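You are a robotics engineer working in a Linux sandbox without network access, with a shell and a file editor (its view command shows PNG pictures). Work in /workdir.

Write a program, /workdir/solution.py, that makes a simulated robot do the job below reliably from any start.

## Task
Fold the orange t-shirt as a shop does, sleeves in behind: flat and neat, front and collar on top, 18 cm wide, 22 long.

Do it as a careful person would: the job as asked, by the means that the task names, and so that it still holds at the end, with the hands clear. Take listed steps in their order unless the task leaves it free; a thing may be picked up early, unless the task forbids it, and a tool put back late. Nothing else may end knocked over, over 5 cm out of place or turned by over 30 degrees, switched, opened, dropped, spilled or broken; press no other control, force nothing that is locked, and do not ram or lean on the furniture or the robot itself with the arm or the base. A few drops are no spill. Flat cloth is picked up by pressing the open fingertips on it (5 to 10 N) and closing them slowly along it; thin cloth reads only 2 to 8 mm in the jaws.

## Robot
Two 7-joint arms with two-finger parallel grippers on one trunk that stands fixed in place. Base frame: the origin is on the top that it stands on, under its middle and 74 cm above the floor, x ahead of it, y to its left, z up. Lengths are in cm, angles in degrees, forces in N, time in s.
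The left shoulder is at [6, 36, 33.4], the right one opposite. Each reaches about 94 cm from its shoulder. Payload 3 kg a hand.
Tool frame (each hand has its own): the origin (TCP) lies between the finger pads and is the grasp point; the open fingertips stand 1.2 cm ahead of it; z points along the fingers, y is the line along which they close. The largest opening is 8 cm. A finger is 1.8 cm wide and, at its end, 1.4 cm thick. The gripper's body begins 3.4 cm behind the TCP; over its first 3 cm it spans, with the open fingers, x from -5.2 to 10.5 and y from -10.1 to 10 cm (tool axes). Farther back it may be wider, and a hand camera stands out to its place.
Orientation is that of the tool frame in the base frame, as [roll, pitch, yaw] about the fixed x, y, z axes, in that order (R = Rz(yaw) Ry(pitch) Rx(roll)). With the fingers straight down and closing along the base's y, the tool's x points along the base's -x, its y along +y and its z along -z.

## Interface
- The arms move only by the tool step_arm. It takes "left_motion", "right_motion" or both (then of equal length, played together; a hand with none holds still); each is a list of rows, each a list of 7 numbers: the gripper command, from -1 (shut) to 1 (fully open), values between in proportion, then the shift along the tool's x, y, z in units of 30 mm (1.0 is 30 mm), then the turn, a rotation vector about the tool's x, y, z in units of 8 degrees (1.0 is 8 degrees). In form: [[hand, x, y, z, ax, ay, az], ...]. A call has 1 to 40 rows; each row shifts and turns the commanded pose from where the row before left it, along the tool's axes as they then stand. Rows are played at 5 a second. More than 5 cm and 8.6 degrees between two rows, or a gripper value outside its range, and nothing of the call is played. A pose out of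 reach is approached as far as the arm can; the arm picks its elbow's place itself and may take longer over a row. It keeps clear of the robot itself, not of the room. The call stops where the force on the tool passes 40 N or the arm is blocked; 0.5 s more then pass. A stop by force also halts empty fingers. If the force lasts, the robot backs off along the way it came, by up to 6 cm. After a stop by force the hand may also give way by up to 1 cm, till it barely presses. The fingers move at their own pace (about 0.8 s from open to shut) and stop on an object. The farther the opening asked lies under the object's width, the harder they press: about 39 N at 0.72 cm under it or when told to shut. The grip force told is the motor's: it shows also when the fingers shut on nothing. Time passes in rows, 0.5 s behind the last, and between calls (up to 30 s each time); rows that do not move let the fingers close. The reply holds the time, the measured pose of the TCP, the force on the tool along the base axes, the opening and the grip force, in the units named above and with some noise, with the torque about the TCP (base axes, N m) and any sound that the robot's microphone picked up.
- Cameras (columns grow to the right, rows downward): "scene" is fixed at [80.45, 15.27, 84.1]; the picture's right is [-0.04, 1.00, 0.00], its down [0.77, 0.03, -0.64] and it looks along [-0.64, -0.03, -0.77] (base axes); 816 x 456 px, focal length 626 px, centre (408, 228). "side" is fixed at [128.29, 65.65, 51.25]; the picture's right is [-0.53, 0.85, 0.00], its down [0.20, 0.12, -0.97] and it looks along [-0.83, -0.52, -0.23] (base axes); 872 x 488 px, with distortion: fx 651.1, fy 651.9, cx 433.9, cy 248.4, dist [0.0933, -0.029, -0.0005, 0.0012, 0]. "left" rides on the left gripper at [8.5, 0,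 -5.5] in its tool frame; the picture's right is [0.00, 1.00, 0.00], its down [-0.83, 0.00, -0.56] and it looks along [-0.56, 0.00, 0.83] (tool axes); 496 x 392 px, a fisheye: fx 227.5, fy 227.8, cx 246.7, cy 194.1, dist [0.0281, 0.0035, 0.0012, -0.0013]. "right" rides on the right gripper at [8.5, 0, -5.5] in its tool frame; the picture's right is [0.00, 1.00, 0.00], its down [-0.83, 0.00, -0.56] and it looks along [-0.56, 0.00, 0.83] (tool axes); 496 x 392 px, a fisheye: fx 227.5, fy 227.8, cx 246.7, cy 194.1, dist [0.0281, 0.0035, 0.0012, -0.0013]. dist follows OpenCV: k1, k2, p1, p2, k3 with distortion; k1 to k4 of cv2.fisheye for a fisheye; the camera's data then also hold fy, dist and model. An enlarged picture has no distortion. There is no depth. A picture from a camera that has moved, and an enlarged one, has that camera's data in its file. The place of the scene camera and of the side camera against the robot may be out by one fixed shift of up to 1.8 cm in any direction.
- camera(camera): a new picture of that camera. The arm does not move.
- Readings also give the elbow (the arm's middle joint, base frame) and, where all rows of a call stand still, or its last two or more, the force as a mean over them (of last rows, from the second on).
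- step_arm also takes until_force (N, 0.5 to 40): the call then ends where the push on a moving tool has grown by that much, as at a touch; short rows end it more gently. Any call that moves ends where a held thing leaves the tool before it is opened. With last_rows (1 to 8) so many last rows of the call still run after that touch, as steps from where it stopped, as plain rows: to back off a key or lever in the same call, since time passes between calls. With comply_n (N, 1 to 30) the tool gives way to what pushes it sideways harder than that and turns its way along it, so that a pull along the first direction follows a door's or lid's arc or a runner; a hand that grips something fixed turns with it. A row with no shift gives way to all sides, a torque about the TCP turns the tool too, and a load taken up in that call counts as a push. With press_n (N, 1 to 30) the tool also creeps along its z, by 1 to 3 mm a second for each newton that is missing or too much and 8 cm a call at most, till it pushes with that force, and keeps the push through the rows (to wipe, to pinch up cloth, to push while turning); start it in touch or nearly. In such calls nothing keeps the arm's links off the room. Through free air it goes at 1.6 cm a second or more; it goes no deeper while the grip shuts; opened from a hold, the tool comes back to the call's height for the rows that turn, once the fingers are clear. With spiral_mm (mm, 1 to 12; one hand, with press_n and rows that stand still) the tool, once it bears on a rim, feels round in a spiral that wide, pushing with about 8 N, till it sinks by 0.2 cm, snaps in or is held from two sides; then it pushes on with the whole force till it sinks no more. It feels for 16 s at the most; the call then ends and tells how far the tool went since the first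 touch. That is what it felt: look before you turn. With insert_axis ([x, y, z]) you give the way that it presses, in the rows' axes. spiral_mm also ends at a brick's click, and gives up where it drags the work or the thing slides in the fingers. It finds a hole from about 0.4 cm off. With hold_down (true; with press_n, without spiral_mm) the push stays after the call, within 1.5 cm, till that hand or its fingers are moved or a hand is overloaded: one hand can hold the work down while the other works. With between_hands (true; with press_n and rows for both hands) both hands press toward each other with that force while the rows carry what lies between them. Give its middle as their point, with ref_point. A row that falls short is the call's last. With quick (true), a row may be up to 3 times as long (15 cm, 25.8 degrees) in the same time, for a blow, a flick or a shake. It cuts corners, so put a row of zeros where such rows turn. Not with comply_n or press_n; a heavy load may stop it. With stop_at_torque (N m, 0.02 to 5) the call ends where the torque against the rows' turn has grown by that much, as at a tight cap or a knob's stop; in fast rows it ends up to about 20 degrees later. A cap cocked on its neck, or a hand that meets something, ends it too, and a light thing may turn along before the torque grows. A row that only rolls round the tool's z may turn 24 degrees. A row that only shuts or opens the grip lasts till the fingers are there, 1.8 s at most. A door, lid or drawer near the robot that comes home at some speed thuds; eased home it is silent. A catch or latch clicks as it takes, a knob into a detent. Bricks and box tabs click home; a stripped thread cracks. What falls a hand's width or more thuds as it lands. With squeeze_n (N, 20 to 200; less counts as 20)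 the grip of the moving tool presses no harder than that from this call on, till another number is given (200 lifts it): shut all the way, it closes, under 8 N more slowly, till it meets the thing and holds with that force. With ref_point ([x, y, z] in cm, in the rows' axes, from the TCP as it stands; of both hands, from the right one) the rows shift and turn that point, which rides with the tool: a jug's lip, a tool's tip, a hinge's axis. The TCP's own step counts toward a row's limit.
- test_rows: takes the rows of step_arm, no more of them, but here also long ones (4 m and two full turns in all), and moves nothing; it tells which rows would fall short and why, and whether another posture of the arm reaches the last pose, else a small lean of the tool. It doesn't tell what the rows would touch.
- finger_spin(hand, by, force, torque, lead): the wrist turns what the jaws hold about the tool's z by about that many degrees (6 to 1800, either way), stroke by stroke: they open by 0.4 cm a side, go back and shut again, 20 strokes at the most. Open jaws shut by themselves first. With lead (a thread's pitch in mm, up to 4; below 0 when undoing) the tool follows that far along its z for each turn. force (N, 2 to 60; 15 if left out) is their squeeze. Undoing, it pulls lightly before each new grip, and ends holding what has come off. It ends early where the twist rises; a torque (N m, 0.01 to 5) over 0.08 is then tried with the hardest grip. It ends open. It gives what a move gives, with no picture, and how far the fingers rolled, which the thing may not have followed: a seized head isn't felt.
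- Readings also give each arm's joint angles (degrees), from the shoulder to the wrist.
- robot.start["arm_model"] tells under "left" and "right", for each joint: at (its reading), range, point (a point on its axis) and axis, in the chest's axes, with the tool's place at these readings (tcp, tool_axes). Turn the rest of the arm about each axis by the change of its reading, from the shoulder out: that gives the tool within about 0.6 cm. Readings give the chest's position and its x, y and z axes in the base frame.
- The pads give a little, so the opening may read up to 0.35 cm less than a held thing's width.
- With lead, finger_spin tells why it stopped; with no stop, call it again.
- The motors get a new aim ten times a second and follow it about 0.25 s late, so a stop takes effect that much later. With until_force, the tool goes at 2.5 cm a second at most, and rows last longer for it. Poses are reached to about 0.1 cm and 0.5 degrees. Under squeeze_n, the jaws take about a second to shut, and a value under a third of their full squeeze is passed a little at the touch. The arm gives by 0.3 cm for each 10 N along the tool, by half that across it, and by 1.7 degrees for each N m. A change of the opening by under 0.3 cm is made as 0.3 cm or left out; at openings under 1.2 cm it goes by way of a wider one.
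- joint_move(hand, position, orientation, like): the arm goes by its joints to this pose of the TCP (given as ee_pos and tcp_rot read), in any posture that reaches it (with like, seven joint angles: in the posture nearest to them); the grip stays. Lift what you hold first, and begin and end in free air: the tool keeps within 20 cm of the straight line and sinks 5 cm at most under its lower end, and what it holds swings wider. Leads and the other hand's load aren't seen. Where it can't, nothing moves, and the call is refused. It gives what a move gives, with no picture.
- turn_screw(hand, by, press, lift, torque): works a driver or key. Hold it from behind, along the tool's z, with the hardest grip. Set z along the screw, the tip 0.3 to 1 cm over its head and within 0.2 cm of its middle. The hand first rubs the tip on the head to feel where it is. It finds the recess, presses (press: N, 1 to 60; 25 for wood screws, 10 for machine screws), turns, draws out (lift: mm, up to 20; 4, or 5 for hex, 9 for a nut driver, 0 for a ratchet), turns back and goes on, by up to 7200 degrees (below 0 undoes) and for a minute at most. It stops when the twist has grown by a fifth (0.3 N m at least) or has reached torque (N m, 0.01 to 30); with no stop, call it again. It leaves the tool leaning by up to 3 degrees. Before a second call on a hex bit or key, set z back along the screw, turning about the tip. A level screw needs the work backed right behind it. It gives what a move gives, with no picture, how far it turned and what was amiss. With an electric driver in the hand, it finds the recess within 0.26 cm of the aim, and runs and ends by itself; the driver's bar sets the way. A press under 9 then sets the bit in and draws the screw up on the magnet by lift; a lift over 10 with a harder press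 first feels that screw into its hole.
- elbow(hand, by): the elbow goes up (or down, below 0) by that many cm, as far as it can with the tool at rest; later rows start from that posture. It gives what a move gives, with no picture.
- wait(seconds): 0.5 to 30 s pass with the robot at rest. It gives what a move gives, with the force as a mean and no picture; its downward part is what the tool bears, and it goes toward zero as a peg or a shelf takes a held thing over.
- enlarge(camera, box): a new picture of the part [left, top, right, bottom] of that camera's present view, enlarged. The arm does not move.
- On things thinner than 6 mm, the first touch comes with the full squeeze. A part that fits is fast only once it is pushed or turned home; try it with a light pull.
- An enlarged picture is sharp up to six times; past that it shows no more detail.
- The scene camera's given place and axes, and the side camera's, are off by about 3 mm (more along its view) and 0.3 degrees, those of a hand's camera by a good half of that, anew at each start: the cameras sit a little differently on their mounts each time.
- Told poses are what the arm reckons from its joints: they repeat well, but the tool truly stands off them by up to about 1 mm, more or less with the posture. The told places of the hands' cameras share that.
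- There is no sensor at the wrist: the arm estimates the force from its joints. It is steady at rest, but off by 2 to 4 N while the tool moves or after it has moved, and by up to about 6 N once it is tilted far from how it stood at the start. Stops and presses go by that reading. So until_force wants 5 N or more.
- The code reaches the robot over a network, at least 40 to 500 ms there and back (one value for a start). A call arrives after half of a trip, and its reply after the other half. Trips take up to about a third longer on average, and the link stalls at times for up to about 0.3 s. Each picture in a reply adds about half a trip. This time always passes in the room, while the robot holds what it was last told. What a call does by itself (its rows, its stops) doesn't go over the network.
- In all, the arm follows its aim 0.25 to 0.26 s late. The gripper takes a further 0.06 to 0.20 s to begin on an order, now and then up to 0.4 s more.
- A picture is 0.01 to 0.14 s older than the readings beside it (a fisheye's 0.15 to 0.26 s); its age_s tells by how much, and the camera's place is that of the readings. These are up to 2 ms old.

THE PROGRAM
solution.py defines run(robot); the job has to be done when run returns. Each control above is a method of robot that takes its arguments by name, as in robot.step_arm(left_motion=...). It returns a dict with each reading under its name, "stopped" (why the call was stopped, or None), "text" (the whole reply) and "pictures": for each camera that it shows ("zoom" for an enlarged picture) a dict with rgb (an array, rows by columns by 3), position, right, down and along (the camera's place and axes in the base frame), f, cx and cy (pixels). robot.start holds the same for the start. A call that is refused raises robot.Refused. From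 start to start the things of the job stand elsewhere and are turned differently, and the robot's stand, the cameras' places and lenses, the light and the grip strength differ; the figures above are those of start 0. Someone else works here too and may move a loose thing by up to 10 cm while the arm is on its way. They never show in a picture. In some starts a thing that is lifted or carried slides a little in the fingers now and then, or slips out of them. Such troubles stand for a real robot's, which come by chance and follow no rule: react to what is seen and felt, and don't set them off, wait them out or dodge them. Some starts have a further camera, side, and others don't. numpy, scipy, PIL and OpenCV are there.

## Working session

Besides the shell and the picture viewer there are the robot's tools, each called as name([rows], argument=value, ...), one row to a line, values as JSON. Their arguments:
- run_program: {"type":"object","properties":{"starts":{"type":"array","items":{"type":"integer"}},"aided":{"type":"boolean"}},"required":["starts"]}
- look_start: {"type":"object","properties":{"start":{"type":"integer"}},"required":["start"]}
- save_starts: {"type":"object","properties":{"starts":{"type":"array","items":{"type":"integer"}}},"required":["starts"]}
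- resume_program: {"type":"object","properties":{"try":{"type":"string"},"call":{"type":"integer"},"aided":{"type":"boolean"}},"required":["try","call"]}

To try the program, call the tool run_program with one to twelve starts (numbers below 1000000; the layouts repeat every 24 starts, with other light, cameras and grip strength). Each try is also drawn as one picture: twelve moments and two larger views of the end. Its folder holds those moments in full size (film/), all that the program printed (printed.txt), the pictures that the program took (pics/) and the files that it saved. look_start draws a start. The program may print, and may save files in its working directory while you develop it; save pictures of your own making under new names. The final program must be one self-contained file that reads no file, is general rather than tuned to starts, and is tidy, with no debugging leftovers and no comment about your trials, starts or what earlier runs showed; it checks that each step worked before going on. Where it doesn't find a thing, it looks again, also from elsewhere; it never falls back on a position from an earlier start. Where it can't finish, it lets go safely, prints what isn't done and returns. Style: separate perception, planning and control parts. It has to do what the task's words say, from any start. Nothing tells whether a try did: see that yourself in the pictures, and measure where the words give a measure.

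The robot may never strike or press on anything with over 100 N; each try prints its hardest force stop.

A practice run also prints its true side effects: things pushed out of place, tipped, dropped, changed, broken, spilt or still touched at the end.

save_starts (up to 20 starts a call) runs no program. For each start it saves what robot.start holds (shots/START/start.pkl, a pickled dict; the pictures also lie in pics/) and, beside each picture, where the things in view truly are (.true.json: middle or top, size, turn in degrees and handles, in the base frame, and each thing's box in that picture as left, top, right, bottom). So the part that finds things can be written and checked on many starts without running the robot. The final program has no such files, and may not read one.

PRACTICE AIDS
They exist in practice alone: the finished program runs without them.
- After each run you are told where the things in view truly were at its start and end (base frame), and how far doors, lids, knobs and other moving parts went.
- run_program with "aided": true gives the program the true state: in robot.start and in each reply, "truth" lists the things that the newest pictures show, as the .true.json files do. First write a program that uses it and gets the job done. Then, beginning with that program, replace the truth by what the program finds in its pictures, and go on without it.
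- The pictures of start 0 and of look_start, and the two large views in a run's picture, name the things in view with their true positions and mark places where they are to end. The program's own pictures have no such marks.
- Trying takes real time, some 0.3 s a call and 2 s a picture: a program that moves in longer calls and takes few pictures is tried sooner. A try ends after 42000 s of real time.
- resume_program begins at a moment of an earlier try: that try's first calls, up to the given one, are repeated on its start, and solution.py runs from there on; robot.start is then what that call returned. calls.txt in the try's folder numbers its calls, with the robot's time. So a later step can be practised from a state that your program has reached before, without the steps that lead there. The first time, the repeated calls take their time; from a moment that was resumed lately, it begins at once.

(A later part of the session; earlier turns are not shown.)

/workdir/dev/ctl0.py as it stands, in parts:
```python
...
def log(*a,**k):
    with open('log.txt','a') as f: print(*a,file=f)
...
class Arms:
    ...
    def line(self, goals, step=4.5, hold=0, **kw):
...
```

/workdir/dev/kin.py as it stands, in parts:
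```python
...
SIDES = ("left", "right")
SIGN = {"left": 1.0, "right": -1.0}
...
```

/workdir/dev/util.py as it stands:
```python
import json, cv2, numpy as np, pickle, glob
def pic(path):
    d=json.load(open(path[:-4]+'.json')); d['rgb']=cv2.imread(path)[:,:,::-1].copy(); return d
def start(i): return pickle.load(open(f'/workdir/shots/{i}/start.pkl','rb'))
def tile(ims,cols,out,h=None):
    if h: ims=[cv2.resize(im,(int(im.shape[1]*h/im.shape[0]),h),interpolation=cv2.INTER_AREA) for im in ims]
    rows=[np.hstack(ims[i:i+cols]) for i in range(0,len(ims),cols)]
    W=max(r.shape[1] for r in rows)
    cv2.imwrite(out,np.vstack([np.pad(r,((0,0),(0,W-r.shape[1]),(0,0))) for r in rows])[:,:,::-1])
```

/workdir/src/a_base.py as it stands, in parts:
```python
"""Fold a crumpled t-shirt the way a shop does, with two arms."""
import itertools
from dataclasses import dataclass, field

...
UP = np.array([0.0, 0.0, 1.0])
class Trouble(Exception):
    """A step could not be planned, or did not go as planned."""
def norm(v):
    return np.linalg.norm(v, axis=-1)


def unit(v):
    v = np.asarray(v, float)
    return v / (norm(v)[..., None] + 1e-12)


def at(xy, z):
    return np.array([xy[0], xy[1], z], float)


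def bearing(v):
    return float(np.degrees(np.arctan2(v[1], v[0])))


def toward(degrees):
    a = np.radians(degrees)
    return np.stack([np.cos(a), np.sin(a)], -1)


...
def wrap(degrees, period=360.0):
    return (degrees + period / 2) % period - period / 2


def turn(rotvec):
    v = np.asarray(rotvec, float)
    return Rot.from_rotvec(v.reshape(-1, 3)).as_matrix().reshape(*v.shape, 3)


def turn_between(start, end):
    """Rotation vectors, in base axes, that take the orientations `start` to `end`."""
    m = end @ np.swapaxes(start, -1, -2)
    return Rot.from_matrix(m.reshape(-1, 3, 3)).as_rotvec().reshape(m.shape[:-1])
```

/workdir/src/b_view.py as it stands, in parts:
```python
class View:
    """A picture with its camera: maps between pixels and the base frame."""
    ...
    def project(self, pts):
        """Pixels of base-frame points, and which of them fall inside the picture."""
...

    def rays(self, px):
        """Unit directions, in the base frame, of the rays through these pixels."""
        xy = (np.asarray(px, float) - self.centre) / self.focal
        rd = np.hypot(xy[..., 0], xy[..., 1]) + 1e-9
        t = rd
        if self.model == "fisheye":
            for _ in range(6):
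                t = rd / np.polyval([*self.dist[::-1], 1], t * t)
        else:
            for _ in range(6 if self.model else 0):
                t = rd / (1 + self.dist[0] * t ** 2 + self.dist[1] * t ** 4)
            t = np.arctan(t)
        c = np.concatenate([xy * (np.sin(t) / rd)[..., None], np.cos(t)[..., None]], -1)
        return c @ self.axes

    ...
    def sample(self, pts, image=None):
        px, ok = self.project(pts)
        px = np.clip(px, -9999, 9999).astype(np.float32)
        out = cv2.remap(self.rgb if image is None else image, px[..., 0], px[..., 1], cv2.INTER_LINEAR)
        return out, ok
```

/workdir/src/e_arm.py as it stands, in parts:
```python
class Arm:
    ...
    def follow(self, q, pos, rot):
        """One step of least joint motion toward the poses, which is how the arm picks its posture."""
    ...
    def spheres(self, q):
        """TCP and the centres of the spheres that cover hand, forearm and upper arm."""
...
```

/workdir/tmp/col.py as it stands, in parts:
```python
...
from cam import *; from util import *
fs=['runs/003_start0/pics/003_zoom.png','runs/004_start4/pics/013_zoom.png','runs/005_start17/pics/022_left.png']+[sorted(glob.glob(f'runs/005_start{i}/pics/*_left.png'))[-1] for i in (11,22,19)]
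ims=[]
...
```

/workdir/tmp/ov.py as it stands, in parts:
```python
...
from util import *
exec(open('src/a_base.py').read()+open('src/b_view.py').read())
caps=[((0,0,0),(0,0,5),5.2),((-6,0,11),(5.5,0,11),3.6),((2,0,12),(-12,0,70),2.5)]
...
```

View /workdir/tmp/s.jpg

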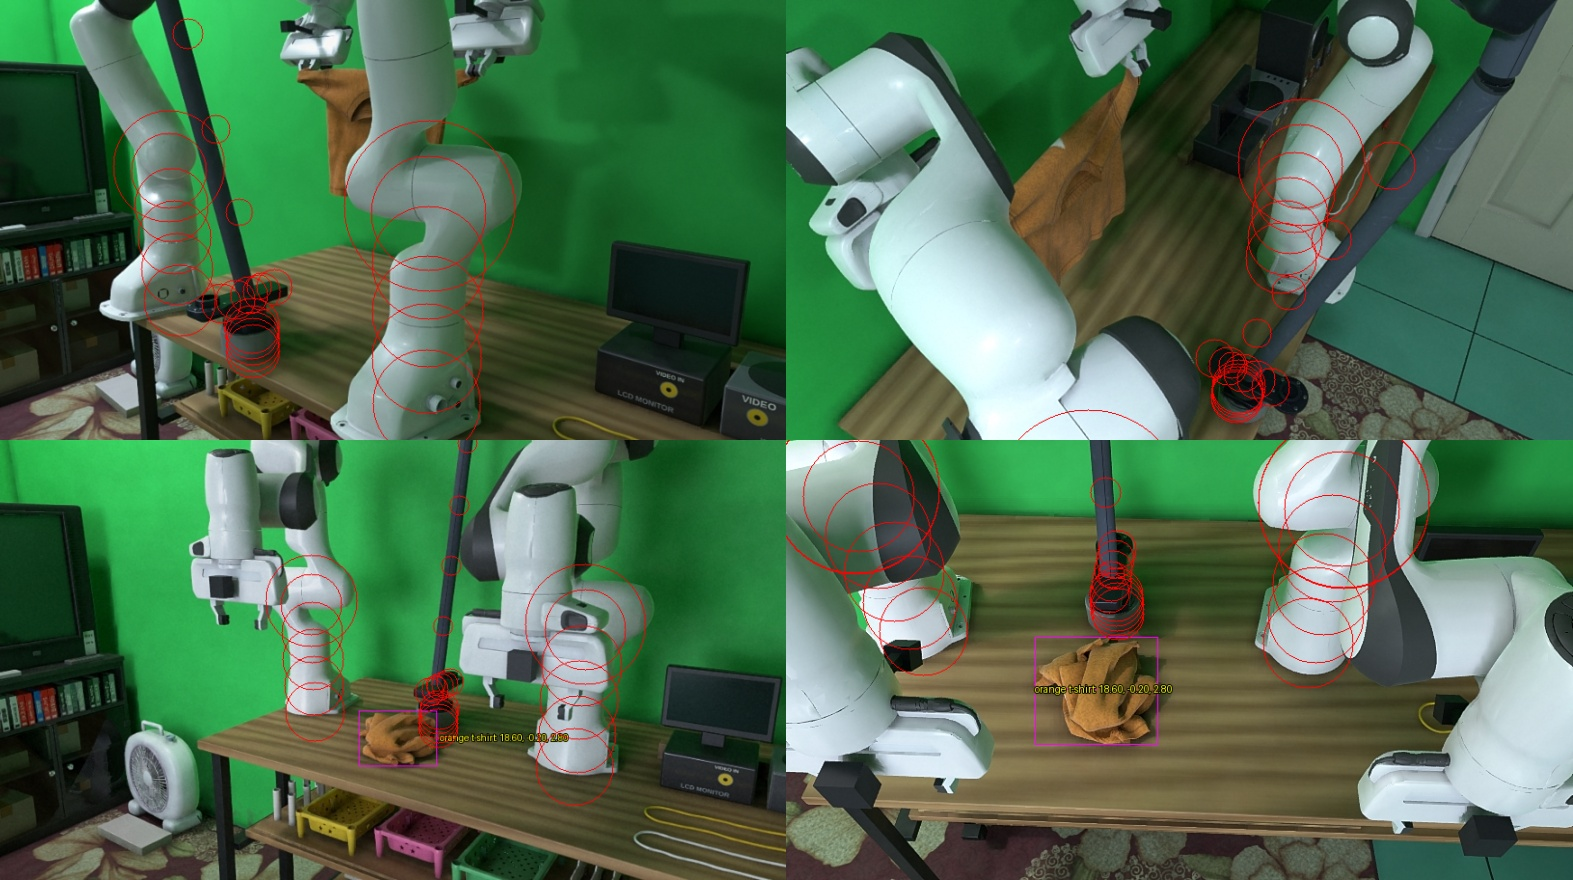

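```bash
cd /workdir; cat > src/f_motion.py <<'E'


TIP_AHEAD = 1.2
FINGERS_DOWN = np.diag([-1.0, 1.0, -1.0])


@dataclass
class Key:
    """A place that the fingertips pass, with the wished heading and lean of the hand there.

    `lean` points from the tips to the wrist, in degrees. `slack` tells how far place, heading and lean
    may cheaply differ from the wish. A `level` key keeps both fingertips at one height, a `tied` key
    keeps the orientation of the key before it, and `back` draws the hand back along its fingers.
    """
    tip: np.ndarray
    heading: float = 0.0
    lean: tuple = (0.0, 0.0)
    slack: tuple = (0.0, 25.0, 20.0)
    level: bool = False
    tied: bool = False
    back: float = 0.0


def orientation(angles):
    """Tool orientations for rows of heading and lean, in degrees."""
    heading, x, y = np.moveaxis(np.radians(angles), -1, 0)
    return turn(np.stack([-y, x, 0 * x], -1)) @ turn(heading[..., None] * UP) @ FINGERS_DOWN


def angles_of(rot, near):
    """Heading and lean of a tool orientation, with the heading taken next to `near`."""
    wrist = -rot[:, 2]
    lean = unit(wrist[:2]) * np.arccos(np.clip(wrist[2], -1, 1))
    upright = turn([lean[1], -lean[0], 0]) @ rot
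    return np.r_[near + wrap(bearing(-upright[:, 0]) - near), np.degrees(lean)]


def tool_pose(state):
    """TCP and orientation for states made of the fingertips' place, heading and lean."""
    rot = orientation(state[..., 3:])
    return state[..., :3] - TIP_AHEAD * rot[..., 2], rot


@dataclass
class Motion:
    """The states of both hands at the keys, with the plan's cost and its worst breach of a margin."""
    states: dict
    cost: float
    breach: float

    @property
    def safe(self):
        return self.breach < 1.0


class MotionPlanner:
    """Bends the hands' orientations along given keys till both arms keep clear of everything."""

    FIXED = np.array([[0, 0, 3, 5.4], [5, 0, 11, 3.8], [-1, 0, 11, 4.0]]
                     + [[2.5 - 0.3 * z, 0, z, 3.0] for z in range(18, 75, 7)]
                     + [[6, 36 * s, z, r] for s in (1, -1) for z, r in ((3, 9.0), (12, 8.0), (21, 8.0), (32, 12.0))])
    WALLS = (-25.0, 63.5)
    MARGIN = 2.0
    JOINT_MARGIN = np.radians(8.0)
    EASY = np.radians([[-150, 150], [-68, 95], [-75, 75], [20, 172], [-140, 140], [6, 172], [-204, 114]])

    def __init__(self, arms):
        self.arms = arms

    def plan(self, joints, states, keys, rounds=9):
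        """Gauss-Newton descent on the deviations from the wishes, from the given joints and hand states."""
        wish = np.array([[np.r_[k.tip, k.heading, k.lean] for k in keys[s]] for s in SIDES])
        slack = np.array([[np.repeat(k.slack, (3, 1, 2)) * (not k.tied) for k in keys[s]] for s in SIDES])
        free = np.flatnonzero(slack)
        start = np.array([states[s] for s in SIDES])
        spans = np.abs(np.diff(self._states(wish[None], start, keys)[0], axis=1))
        steps = np.ceil((spans / [7, 7, 7, 30, 15, 15]).max((0, 2)) + 1e-6).astype(int)
        x, best = np.zeros(len(free)), None
        for stride in np.linspace(0.9, 0.2, rounds):
            off = np.zeros((len(free) + 1, slack.size))
            off[:, free] = x + np.vstack([np.zeros(len(free)), 0.01 * np.eye(len(free))])
            deviation = off.reshape(-1, *slack.shape) * slack
            path = self._states(wish + deviation, start, keys)
            breach = self._breaches(joints, path, steps)
            swing = np.diff(path[..., 3:], axis=2) - np.diff(self._states(wish[None], start, keys)[..., 3:], axis=2)
            terms = np.hstack([off[:, free], swing.reshape(len(off), -1) / 25, 3 * breach])
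            cost = (terms[0] ** 2).sum()
            if best is None or cost < best.cost:
                best = Motion(dict(zip(SIDES, path[0, :, 1:])), cost, breach[0].max())
            jac = (terms[1:] - terms[0]) / 0.01
            step = -np.linalg.solve(jac @ jac.T + 0.5 * np.eye(len(x)), jac @ terms[0])
            if np.abs(step).max() < 0.05:
                break
            x = x + step * min(1.0, stride / np.abs(step).max())
        return best

    @staticmethod
    def _states(values, start, keys):
        path = np.concatenate([np.broadcast_to(start[:, None], (len(values), 2, 1, 6)), values], 2)
        for hand, side in zip(np.moveaxis(path, 0, 2), SIDES):
            for before, state, key in zip(hand, hand[1:], keys[side]):
                if key.tied:
                    state[:, 3:] = before[:, 3:]
                if key.level:
                    along = toward(state[:, 3])
                    state[:, 4:] = along * (along * state[:, 4:]).sum(-1, keepdims=True)
                if key.back:
                    state[:, :3] -= key.back * orientation(state[:, 3:])[..., 2]
        return path

    def _breaches(self, joints, path, steps):
        """How much of each margin the arms use up on their way: 0 is none, 1 is all."""
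        dense = np.concatenate([np.linspace(path[:, :, i], path[:, :, i + 1], n + 1)[1:] for i, n in enumerate(steps)])
        found, balls = [], []
        for hand, side in zip(np.moveaxis(dense, 2, 0), SIDES):
            arm, q, postures = self.arms[side], np.tile(joints[side], (len(path), 1)), []
            places, rots = tool_pose(hand)
            for pos, rot in zip(places, rots):
                q = arm.follow(arm.follow(q, pos, rot), pos, rot)
                postures.append(q)
            q = np.concatenate(postures)
            tcp, centres = arm.spheres(q)
            outer, radii = centres[:, :-2], Arm.RADII
            gaps = [self._gaps(outer, self.FIXED[None, :, :3], self.FIXED[:, 3]) - radii[:-2],
                    np.minimum(centres[..., 0] - self.WALLS[0], self.WALLS[1] - centres[..., 0]) - radii,
                    outer[..., 2] - radii[:-2] + 0.5]
            found += [1 - np.hstack(gaps) / self.MARGIN, norm(tcp - places.reshape(-1, 3))[:, None] - 0.3,
                      1 - np.minimum(q - self.EASY[:, 0], self.EASY[:, 1] - q) / self.JOINT_MARGIN]
            balls.append(centres)
        found.append(1 - (self._gaps(*balls, Arm.RADII) - Arm.RADII) / self.MARGIN)
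        found = np.maximum(np.hstack(found), 0).reshape(len(dense), len(path), -1)
        return np.moveaxis(found, 0, 1)[:, found.any(1) | (np.arange(found.shape[2]) == 0)]

    @staticmethod
    def _gaps(points, centres, radii):
        """Distance from each point to the nearest of the spheres."""
        square = ((points ** 2).sum(-1)[..., None] + (centres ** 2).sum(-1)[:, None]
                  - 2 * points @ np.swapaxes(centres, 1, 2))
        return (np.sqrt(np.abs(square)) - radii).min(-1)
E
cat > dev/load.py <<'E'
import sys, glob, time, os
os.environ.setdefault('OMP_NUM_THREADS','1'); os.environ.setdefault('OPENBLAS_NUM_THREADS','1')
sys.path.insert(0,'/workdir/dev')
from util import *
for _f in sorted(glob.glob('/workdir/src/*.py')): exec(compile(open(_f).read(),_f,'exec'))
np.set_printoptions(precision=1,suppress=True,linewidth=170)
E
cat > tmp/p1.py <<'E'
exec(open('/workdir/dev/load.py').read())
s=start(0)
arms={k:Arm(k,s['arm_model'][k],np.array(s['chest position'])) for k in SIDES}
mp=MotionPlanner(arms)
LOOK={k:np.array([33,15*SIGN[k],36,-90*SIGN[k],0,-10*SIGN[k]]) for k in SIDES}
def nominal(k):
    q=np.radians([[40,-15,0,125,0,60,-50]]); p,R=tool_pose(LOOK[k])
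    for i in range(40):
        if i<30: q[0,2]=0
        q=arms[k].follow(q,p[None],R[None])
    return q[0]
Q={k:nominal(k) for k in SIDES}
if __name__=='__main__':
    print({k:np.degrees(q) for k,q in Q.items()})
    def pinch(p,h): return [Key(at(p,0.4),h,slack=(0,12,20),level=True,back=8),Key(at(p,0.4),tied=True)]
    for L,Rr,hl,hr in [((18,14),(18,-14),-90,90),((18,14),(18,-14),90,-90),((18,14),(18,-14),-45,45),((22,13),(22,-13),-90,90),((48,24),(20,24),0,0),((48,24),(20,24),-180,0),((13,11),(21,-11),-51,90),((13,11),(21,-11),-129,90)]:
        t=time.time(); m=mp.plan(Q,LOOK,{'left':pinch(L,hl),'right':pinch(Rr,hr)})
        print(L,Rr,hl,hr,round(m.cost,1),round(m.breach,2),m.states['left'][-1,3:],m.states['right'][-1,3:],round(time.time()-t,2))
E
python3 tmp/p1.py
```

```text
{'left': array([ 42.2, -34.2,   0. , 144.5,  -7.6,  76.6, -45.6]), 'right': array([ 42.2, -34.2,   0. , 144.5,  -7.6,  76.6, -45.6])}
(18, 14) (18, -14) -90 90 601.1 3.88 [-68.3   2.1  -5.2] [60.1  2.6  4.5] 0.07
(18, 14) (18, -14) 90 -90 2546.2 6.56 [87.4  0.1  1.2] [-75.1   0.1  -0.4] 0.11
(18, 14) (18, -14) -45 45 5.3 0.22 [-40.5  15.9 -13.6] [42.  15.4 13.8] 0.1
(22, 13) (22, -13) -90 90 8.9 0.37 [-81.5   1.8 -12.1] [81.6  1.8 12.1] 0.08
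(48, 24) (20, 24) 0 0 10.8 0.64 [20.2 15.2  5.6] [ 0.6 -0.1 -0. ] 0.1
(48, 24) (20, 24) -180 0 8.3 0.59 [-161.    14.5    5. ] [0.1 0.1 0. ] 0.08
(13, 11) (21, -11) -51 90 25.0 0.44 [-90.9  -0.2 -15.3] [75.4  2.8 10.8] 0.09
(13, 11) (21, -11) -129 90 30.4 0.99 [-110.7   -4.1  -10.9] [88.9  0.2 13. ] 0.1
```

```bash
cd /workdir
cat > src/c_scene.py <<'E'


CELL = 0.25
CORNER = np.array([-8.0, -48.0])
GRID = np.stack(np.meshgrid(np.arange(-8, 66, CELL), np.arange(-48, 48, CELL), indexing="ij"), -1)
CLOTH_LEVEL = 0.5


def lookup(image, xy):
    """Values of a table map at points of the table."""
    cells = (np.asarray(xy, float) - CORNER) / CELL
    values = ndimage.map_coordinates(image, cells.reshape(-1, 2).T, output=float, order=1, mode="nearest")
    return values.reshape(cells.shape[:-1])


def disc(radius):
    return cv2.getStructuringElement(cv2.MORPH_ELLIPSE, (2 * round(radius / CELL) + 1,) * 2)


def opened(mask, radius):
    return cv2.morphologyEx(mask.astype(np.uint8), cv2.MORPH_OPEN, disc(radius)) > 0


def largest_blob(mask):
    labels, count = ndimage.label(mask)
    return labels == 1 + np.argmax(np.bincount(labels.ravel())[1:]) if count else mask


class Scene:
    """The cloth on the table, mapped from pictures taken from above."""

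    def __init__(self, views):
        ground = np.dstack([GRID, np.full(GRID.shape[:2], CLOTH_LEVEL)])
        self.maps, votes, seen = [], [], []
        for view in views:
            rgb, inside = view.sample(ground, cv2.GaussianBlur(view.rgb.astype(np.float32), (0, 0), 0.6))
            warmth = np.log((rgb[..., 0] + 4) / (rgb[..., 2] + 4))
            table, cloth = self._levels(warmth[inside & (np.abs(GRID - [25, 0]) < [16, 28]).all(-1)])
            self.maps.append(rgb)
            seen.append(inside)
            votes.append((warmth - table) / max(cloth - table, 0.4))
        self.votes, self.seen = np.array(votes), np.array(seen)
        share = np.where(self.seen, self.votes, 9).min(0) * self.seen.any(0)
        self.orange = largest_blob(opened(share > 0.5, 0.5))
        self.mask = ndimage.binary_fill_holes(self.orange)
        self.area = self.mask.sum() * CELL ** 2
        if self.area < 120:
            raise Trouble("the shirt is not in view")
        self.centre = GRID[self.mask].mean(0)
        self.depth = CELL * np.where(self.mask, ndimage.distance_transform_edt(self.mask) - 0.5,
                                     0.5 - ndimage.distance_transform_edt(~self.mask))
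        contours, _ = cv2.findContours(self.mask.astype(np.uint8), cv2.RETR_EXTERNAL, cv2.CHAIN_APPROX_NONE)
        self.outline = contours[0][:, 0, ::-1] * CELL + CORNER

    @staticmethod
    def _levels(warmth):
        """Typical warmth of the table and of the cloth."""
        low, high = np.percentile(warmth, [25, 97])
        for _ in range(6):
            split = (low + high) / 2
            low, high = np.median(warmth[warmth <= split]), np.median(warmth[warmth >= split])
        return low, high

    def tips(self):
        """Points where the outline juts out, sharpest first, each with its outward direction."""
        ring = toward(np.arange(0, 360, 6))
        covered = np.clip(lookup(self.depth, self.outline[:, None] + 4.0 * ring) + 0.5, 0, 1)
        bluntness = covered.mean(1)
        found = []
        for i in np.argsort(bluntness):
            if bluntness[i] < 0.43 and all(norm(self.outline[i] - p) > 5 for p, _ in found):
                found.append((self.outline[i], -unit(covered[i] @ ring)))
        return found
E
cat > dev/draw.py <<'E'
def top(im,k=2):
    # table map -> picture with x down, y right
    return cv2.resize(np.clip(im,0,255).astype(np.uint8),None,fx=k,fy=k,interpolation=cv2.INTER_LINEAR)
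def px(p,k=2):
    return np.round(((np.asarray(p)[...,:2]-CORNER)/CELL*k+(k-1)/2)[...,::-1]).astype(np.int32)
def draw_scene(sc,k=2,which=None):
    w=sc.seen[...,None]*1.0
    im=top((np.array(sc.maps)*w).sum(0)/np.maximum(w.sum(0),1)*1.3 if which is None else sc.maps[which]*1.3,k)
    cv2.polylines(im,[px(sc.outline,k)],True,(0,255,255),1)
    return im
E
cat > tmp/s1.py <<'E'
exec(open('/workdir/dev/load.py').read()); exec(open('/workdir/dev/draw.py').read())
ims=[]
for a,b in [('runs/006_start0/pics/014_left.png','runs/006_start0/pics/016_right.png'),('runs/006_start22/pics/014_left.png','runs/006_start22/pics/016_right.png'),('runs/005_start17/pics/022_left.png','runs/005_start17/pics/023_right.png')]:
    if not os.path.exists(a): print(glob.glob(os.path.dirname(a)+'/*.png')); continue
    vs=[View(pic(a)),View(pic(b))]; t=time.time(); sc=Scene(vs); print(time.time()-t,sc.area)
    im=draw_scene(sc)
    for i,(p,o) in enumerate(sc.tips()): cv2.line(im,px(p),px(p+3*o),(255,0,0),2); cv2.putText(im,str(i),px(p+4*o),0,.6,(255,255,255),2)
    ims+=[im,vs[0].rgb,vs[1].rgb]
tile(ims,3,'tmp/s.jpg',400)
E
python3 tmp/s1.py
```

```text
0.11014080047607422 270.125
['runs/006_start22/pics/000_scene.png', 'runs/006_start22/pics/000_left.png', 'runs/006_start22/pics/012_left.png', 'runs/006_start22/pics/000_right.png', 'runs/006_start22/pics/014_right.png', 'runs/006_start22/pics/013_zoom.png', 'runs/006_start22/pics/015_zoom.png', 'runs/006_start22/pics/000_side.png']
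0.08724308013916016 799.75
```

View /workdir/tmp/s.jpg

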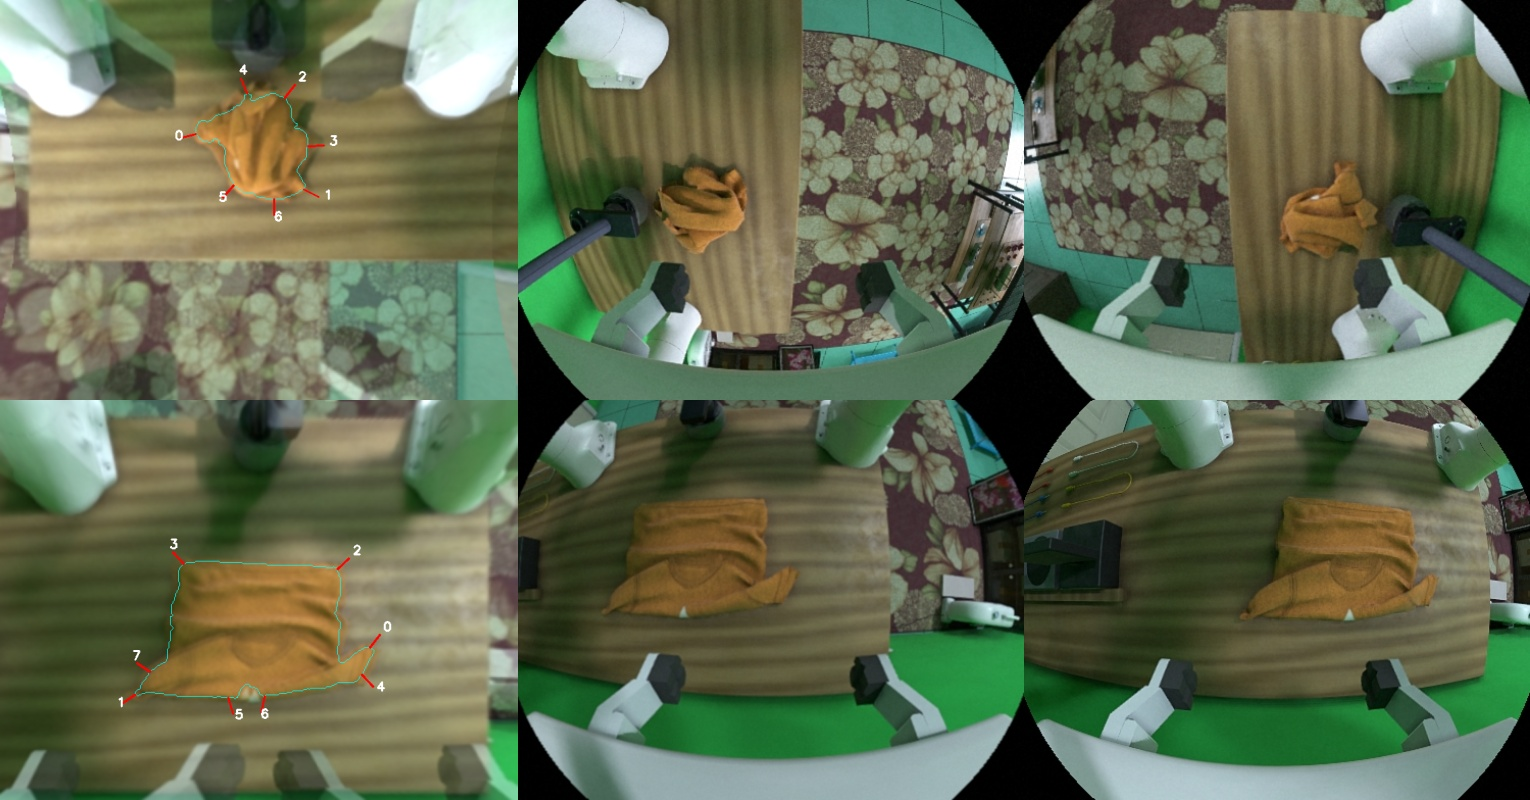

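```bash
cd /workdir; python3 - <<'E'
import re
p='src/f_motion.py'; s=open(p).read()
s=s.replace("EASY = np.radians([[-150, 150], [-68, 95], [-75, 75], [20, 172], [-140, 140], [6, 172], [-204, 114]])","EASY = np.radians([[-150, 150], [-66, 95], [-58, 58], [20, 173], [-140, 140], [7, 172], [-204, 114]])")
s=s.replace("""        x, best = np.zeros(len(free)), None
""","""        x, best = self._first_guess(wish).ravel()[free] / slack.ravel()[free], None
""")
s=s.replace("""    @staticmethod
    def _states(""","""    def _first_guess(self, wish):
        \"\"\"Near its own base a hand has to lean away from it.\"\"\"
        away = wish[..., :2] - np.array([self.arms[s].base for s in SIDES])[:, None]
        lacking = 2.0 * (36 - norm(away)) - (wish[..., 4:] * unit(away)).sum(-1)
        guess = np.zeros_like(wish)
        guess[..., 4:] = unit(away) * (np.clip(lacking, 0, 50) * np.clip(1.2 - wish[..., 2] / 40, 0, 1))[..., None]
        return guess

    @staticmethod
    def _states(""")
open(p,'w').write(s)
p='src/c_scene.py'; s=open(p).read()
s=s.replace("""            warmth = np.log""","""            inside &= ~view.behind_gripper(ground)
            warmth = np.log""")
open(p,'w').write(s)
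p='src/b_view.py'; s=open(p).read()
s=s.replace("""    def rays(""","""    def behind_gripper(self, pts):
        \"\"\"Which points the open fingers or the palm hide from their hand's camera.\"\"\"
        x, y = np.moveaxis((self.project(pts)[0] - self.centre) / self.focal, -1, 0)
        return (y > 0.55) | ((y > 0.22) & (np.abs(x) > 0.3))

    def rays(""")
open(p,'w').write(s)
E
cat > src/g_strokes.py <<'E'


HOLD = np.array([33.0, 0.0, 44.0])


@dataclass
class Pinch:
    """Where to pinch up the cloth, along which line the fingers close, and from what opening."""
    point: np.ndarray
    closing: np.ndarray
    opening: float = 4.5
    slack: float = 15.0


@dataclass
class Via:
    """Where the pinches are carried, one row each, with the twist since pinching and the hands' lean."""
    tips: np.ndarray
    twist: float = 0.0
    lean: tuple = (0.0, 0.0)


def pair(middle, twist, width):
    """Left and right hand's tips for a pair that is turned by `twist` from lying along y."""
    half = at(toward(90 + twist), 0) * width / 2
    return np.array([middle + half, middle - half])


def trail(pinch, centre, way, x=31.0, length=50.0):
    """Hang the cloth from one pinch and draw it out on the table along y."""
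    places = [at((pinch.point + centre) / 2, 16), [x, -22 * way, length + 5], [x, 25 * way, 2.5]]
    return [Via(np.array([p], float)) for p in places]


def hoist(pinches, centre, width):
    """Lift the cloth by the left and the right pinch till it hangs freely."""
    left, right = (p.point for p in pinches)
    twist, apart = wrap(bearing(left - right) - 90), norm(left - right)
    over = ((left + right) / 2 + centre + HOLD[:2]) / 3
    return [Via(np.array([at(left, 6), at(right, 6)])),
            Via(pair(at(over, 26), 0.7 * twist, apart), -0.3 * twist),
            Via(pair(HOLD, 0, max(apart, width)), -twist)]


def lay(end, way, twist, width, hang, travel):
    """Lower the hanging cloth while drawing it along `way`, so that it comes to lie behind the hands."""
    def via(behind, z, lean):
        return Via(pair(at(end - behind * way, z), twist, width), twist, lean * way)
    return [via(travel, hang + 3, 5), via(0.45 * travel, 0.4 * hang, 20), via(5, 3.5, 25), via(0, 2.0, 20)]


def arc(starts, ends, heights, leans=(0, 25), end_z=1.5):
    """Carry points over a crease, each on half an ellipse."""
    way, vias = unit((ends - starts).mean(0)), []
    for angle in np.radians([35, 70, 105, 140, 165, 180]):
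        part = (1 - np.cos(angle)) / 2
        z = end_z * part + 0.5 * (1 - part) + np.asarray(heights) * np.sin(angle)
        vias.append(Via(np.column_stack([starts + part * (ends - starts), z]), 0, np.interp(part, (0, 1), leans) * way))
    return vias
E
cat > src/h_control.py <<'E'


LOOK = {s: np.array([33.0, 15 * SIGN[s], 35.0, -90 * SIGN[s], 0.0, 0.0]) for s in SIDES}
WIDE_OPEN = 8.0
SHUT = 0.0


class Hands:
    """Moves both hands and checks from the readings that they did as told."""

    def __init__(self, robot):
        self.robot = robot
        chest = np.array(robot.start["chest position"])
        self.arms = {s: Arm(s, robot.start["arm_model"][s], chest) for s in SIDES}
        self.planner = MotionPlanner(self.arms)
        self.opening = {s: WIDE_OPEN for s in SIDES}
        self.states = {s: LOOK[s] / 2 for s in SIDES}
        self.holding = ()
        self._read(robot.start)

    def _read(self, reply):
        self.reply = reply
        self.joints = {s: np.radians(reply[s + "_joint angles"]) for s in SIDES}
        for s in SIDES:
            rot = Rot.from_euler("xyz", reply[s + "_tcp_rot"], degrees=True).as_matrix()
            self.states[s] = np.r_[reply[s + "_ee_pos"] + TIP_AHEAD * rot[:, 2], angles_of(rot, self.states[s][3])]

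    def _step(self, paths, **options):
        """One call that takes the hands through the given states, a row for each."""
        motions = {}
        for s, path in paths.items():
            pos, rot = tool_pose(np.vstack([self.states[s], path]))
            moves = np.stack([np.diff(pos, axis=0) / 3, np.degrees(turn_between(rot[:-1], rot[1:])) / 8], 1)
            grip = np.full(len(path), self.opening[s] / 4 - 1)
            motions[s + "_motion"] = np.column_stack([grip, (moves @ rot[:-1]).reshape(-1, 6)]).tolist()
            self.states[s] = (self.states[s] + path[-1]) / 2
        try:
            self._read(self.robot.step_arm(**motions, **options))
        except self.robot.Refused as refusal:
            self._read(self.reply)
            raise Trouble(f"a move was refused: {refusal}") from refusal
        return self.reply["stopped"]

    def _stay(self, sides, rows=1, **options):
        return self._step({s: np.tile(self.states[s], (rows, 1)) for s in sides}, **options)

    def _play(self, states, pace=4.5):
        """Pass through the states at `pace` cm a row."""
        corners = np.array([np.vstack([self.states[s], states[s]]) for s in states])
        pos, _ = tool_pose(corners)
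        turns = norm(np.diff(corners[..., 3:], axis=1))
        spans = np.maximum(norm(np.diff(pos, axis=1)) / pace, turns / 7.2).max(0)
        rows = np.concatenate([np.linspace(corners[:, i], corners[:, i + 1], int(np.ceil(n + 1e-6)) + 1)[1:]
                               for i, n in enumerate(spans)])
        for part in np.array_split(rows, -(-len(rows) // 40)):
            stopped = self._step(dict(zip(states, np.swapaxes(part, 0, 1))))
            if stopped:
                raise Trouble(stopped)
            if any(norm(self.states[s][:3] - goal[:3]) > 1.5 for s, goal in zip(states, part[-1])):
                raise Trouble("an arm fell short of its goal")

    def _plan(self, keys):
        """Plan for the hands that have keys; a hand without any gets out of the way."""
        count = len(next(iter(keys.values())))
        aside = {s: [Key(np.array([40, 33 * SIGN[s], 40]), LOOK[s][3], slack=(10, 0, 0))] * count for s in SIDES}
        return self.planner.plan(self.joints, self.states, {**aside, **keys})

    def _move(self, keys, pace=4.5):
        motion = self._plan(keys)
        if motion.breach > 1.6:
            raise Trouble("no safe way for the arms")
        self._play(motion.states, pace)

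    def tips(self):
        return np.array([self.states[s][:3] for s in self.holding])

    def look(self):
        """Take the empty hands above the table and return what their cameras see."""
        if any(norm(self.states[s] - LOOK[s]) > 2 for s in SIDES):
            self.opening = {s: WIDE_OPEN for s in SIDES}
            halfway = {s: (self.states[s] + LOOK[s]) / 2 for s in SIDES}
            self._move({s: [Key(h[:3] + [3, 0, 3], h[3], h[4:], (8, 40, 25)), Key(LOOK[s][:3], LOOK[s][3], slack=(0, 0, 0))]
                        for s, h in halfway.items()})
            self._raise_elbows()
        return [View(self.robot.camera(camera=s)["pictures"][s]) for s in SIDES]

    def _raise_elbows(self):
        """Bring an elbow that has drifted sideways back above its arm."""
        for s in SIDES:
            if abs(self.joints[s][2]) > np.radians(14):
                pos, rot = tool_pose(LOOK[s])
                q = np.radians([[40, -25, 0, 135, 0, 65, -50]])
                for _ in range(30):
                    q = self.arms[s].follow(q * (np.arange(7) != 2), pos[None], rot[None])
                euler = Rot.from_matrix(rot).as_euler("xyz", degrees=True)
                with contextlib.suppress(self.robot.Refused):
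                    self._read(self.robot.joint_move(hand=s, position=pos.tolist(), orientation=euler.tolist(),
                                                     like=np.degrees(q[0]).tolist()))

    @staticmethod
    def _carry_keys(index, heading, vias, slack):
        return [Key(v.tips[index], heading + v.twist, v.lean, (0, slack, 20)) for v in vias]

    def reach(self, pinches, carry):
        """The best safe choice of hands and headings for these pinches, or None.

        `carry` gives the vias that are to follow, for the pinches in the order left hand, right hand.
        """
        if len(pinches) == 1:
            shares = [((s,), pinches) for s in SIDES]
        else:
            shares = [(SIDES, ps) for ps in (pinches, pinches[::-1]) if unit(ps[0].point - ps[1].point)[1] > -0.6]
        choices = []
        for sides, ordered in shares:
            for flips in itertools.product((0, 180), repeat=len(sides)):
                keys = {}
                for s, p, flip in zip(sides, ordered, flips):
                    middle = bearing(p.point - self.arms[s].base)
                    heading = middle + wrap(bearing(p.closing) + 90 + flip - middle)
                    tip = at(p.point, CLOTH_LEVEL)
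                    keys[s] = [Key((tip + self.states[s][:3]) / 2 + 4 * UP, (heading + self.states[s][3]) / 2, slack=(8, 60, 30)),
                               Key(tip, heading, slack=(0, p.slack, 20), level=True, back=8),
                               Key(tip, tied=True, back=1.3)]
                motion = self._plan(keys)
                if motion.safe:
                    choices.append((motion.cost, sides, ordered, keys))
        best = None
        for _, sides, ordered, keys in sorted(choices, key=lambda c: c[0])[:4]:
            vias = carry(ordered)
            if vias is None:
                continue
            slack = 25 if len(sides) == 2 else 60
            motion = self._plan({s: keys[s] + self._carry_keys(i, keys[s][1].heading, vias, slack) for i, s in enumerate(sides)})
            if motion.safe and (best is None or motion.cost < best.motion.cost):
                best = Reach(sides, ordered, vias, motion)
        return best

    def pinch(self, reach, press=7.0):
        """Set the fingertips on the cloth and close them along it."""
        self.opening.update({s: p.opening for s, p in zip(reach.sides, reach.pinches)})
        self._play({s: reach.motion.states[s][:2] for s in SIDES})
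        self.holding = reach.sides
        self._play({s: reach.motion.states[s][2:3] for s in SIDES}, pace=1.8)
        self._stay(self.holding, 5, press_n=press)
        self.opening.update({s: SHUT for s in self.holding})
        self._stay(self.holding, press_n=press)
        self._check_hold()

    def _check_hold(self):
        if any(self.reply[s + "_grip_width"] < 0.1 for s in self.holding):
            raise Trouble("there is no cloth between the fingers")

    def carry(self, vias, pace=4.5):
        slack = 25 if len(self.holding) == 2 else 60
        self._move({s: self._carry_keys(i, self.states[s][3], vias, slack) for i, s in enumerate(self.holding)}, pace)
        self._check_hold()

    def stretch(self, limit):
        """Draw the hands apart till the cloth between them is taut, and return their distance."""
        left, right = self.tips()
        steps = np.arange(0.5, max(1.0, (limit - norm(left - right)) / 2), 0.5)[:40, None]
        self._step({s: self.states[s] + SIGN[s] * steps * np.r_[unit(left - right), 0, 0, 0] for s in SIDES}, until_force=6)
        self._check_hold()
        return float(norm(np.subtract(*self.tips())))

    def release(self, opening=3.0, away=(0.0, 0.0)):
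        """Let go and draw the fingers out of the cloth."""
        sides, self.holding = self.holding, ()
        self.opening.update({s: opening for s in sides})
        self._stay(sides)
        self._play({s: [self.states[s] + np.r_[at(away, 2) - 5 * tool_pose(self.states[s])[1][:, 2], 0, 0, 0]] for s in sides}, pace=3.0)
E
python3 - <<'E'
p='/workdir/src/h_control.py'; s=open(p).read()
s=s.replace('''

class Hands:''','''

@dataclass
class Reach:
    """Which hands take which pinches, and how they get there."""
    sides: tuple
    pinches: list
    vias: list
    motion: Motion


class Hands:''',1)
open(p,'w').write(s)
p='/workdir/src/a_base.py'; s=open(p).read()
s=s.replace("import itertools\n","import contextlib\nimport itertools\n")
open(p,'w').write(s)
E
grep -h "own_corners" runs/005_start17/log.txt | tail -1; cat runs/005_start17/printed.txt | head; python3 - <<'E'
import json
print(json.load(open('/workdir/shots/0/pics/000_scene.true.json')) if __import__('os').path.exists('/workdir/shots/0/pics/000_scene.true.json') else __import__('os').listdir('/workdir/shots/0'))
E
```

```text
{'name': 'orange t-shirt', 'centre': [35.3, 0.1, 41.6], 'corners': [[37.2, 23.8, 49.8], [33.5, 24.0, 48.5], [35.8, -23.7, 49.4], [37.5, -23.6, 49.8]], 'top_z': 51.7, 'own_corners': [[35.9, -14.9, 21.8], [34.8, 14.2, 23.2], [35.4, 23.8, 48.9], [36.6, -22.2, 48.0]], 'lies_open': 0.15, 'neck': [33.0, 1.5, 40.9]}
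{'time_s': 0.0, 'things': [{'name': 'orange t-shirt', 'centre': [18.6, -0.2, 2.8], 'corners': [[13.5, -11.8, 0.7], [28.6, -0.9, 3.8], [26.7, 8.7, 1.3], [7.6, 1.6, 1.1]], 'top_z': 7.3, 'own_corners': [[20.6, 6.0, 0.2], [11.8, 3.4, 0.2], [9.0, 0.4, 0.1], [27.0, 3.9, 0.1]], 'lies_open': 0.21, 'neck': [16.3, -10.1, 0.2], 'box': [258, 204, 385, 315]}]}
```

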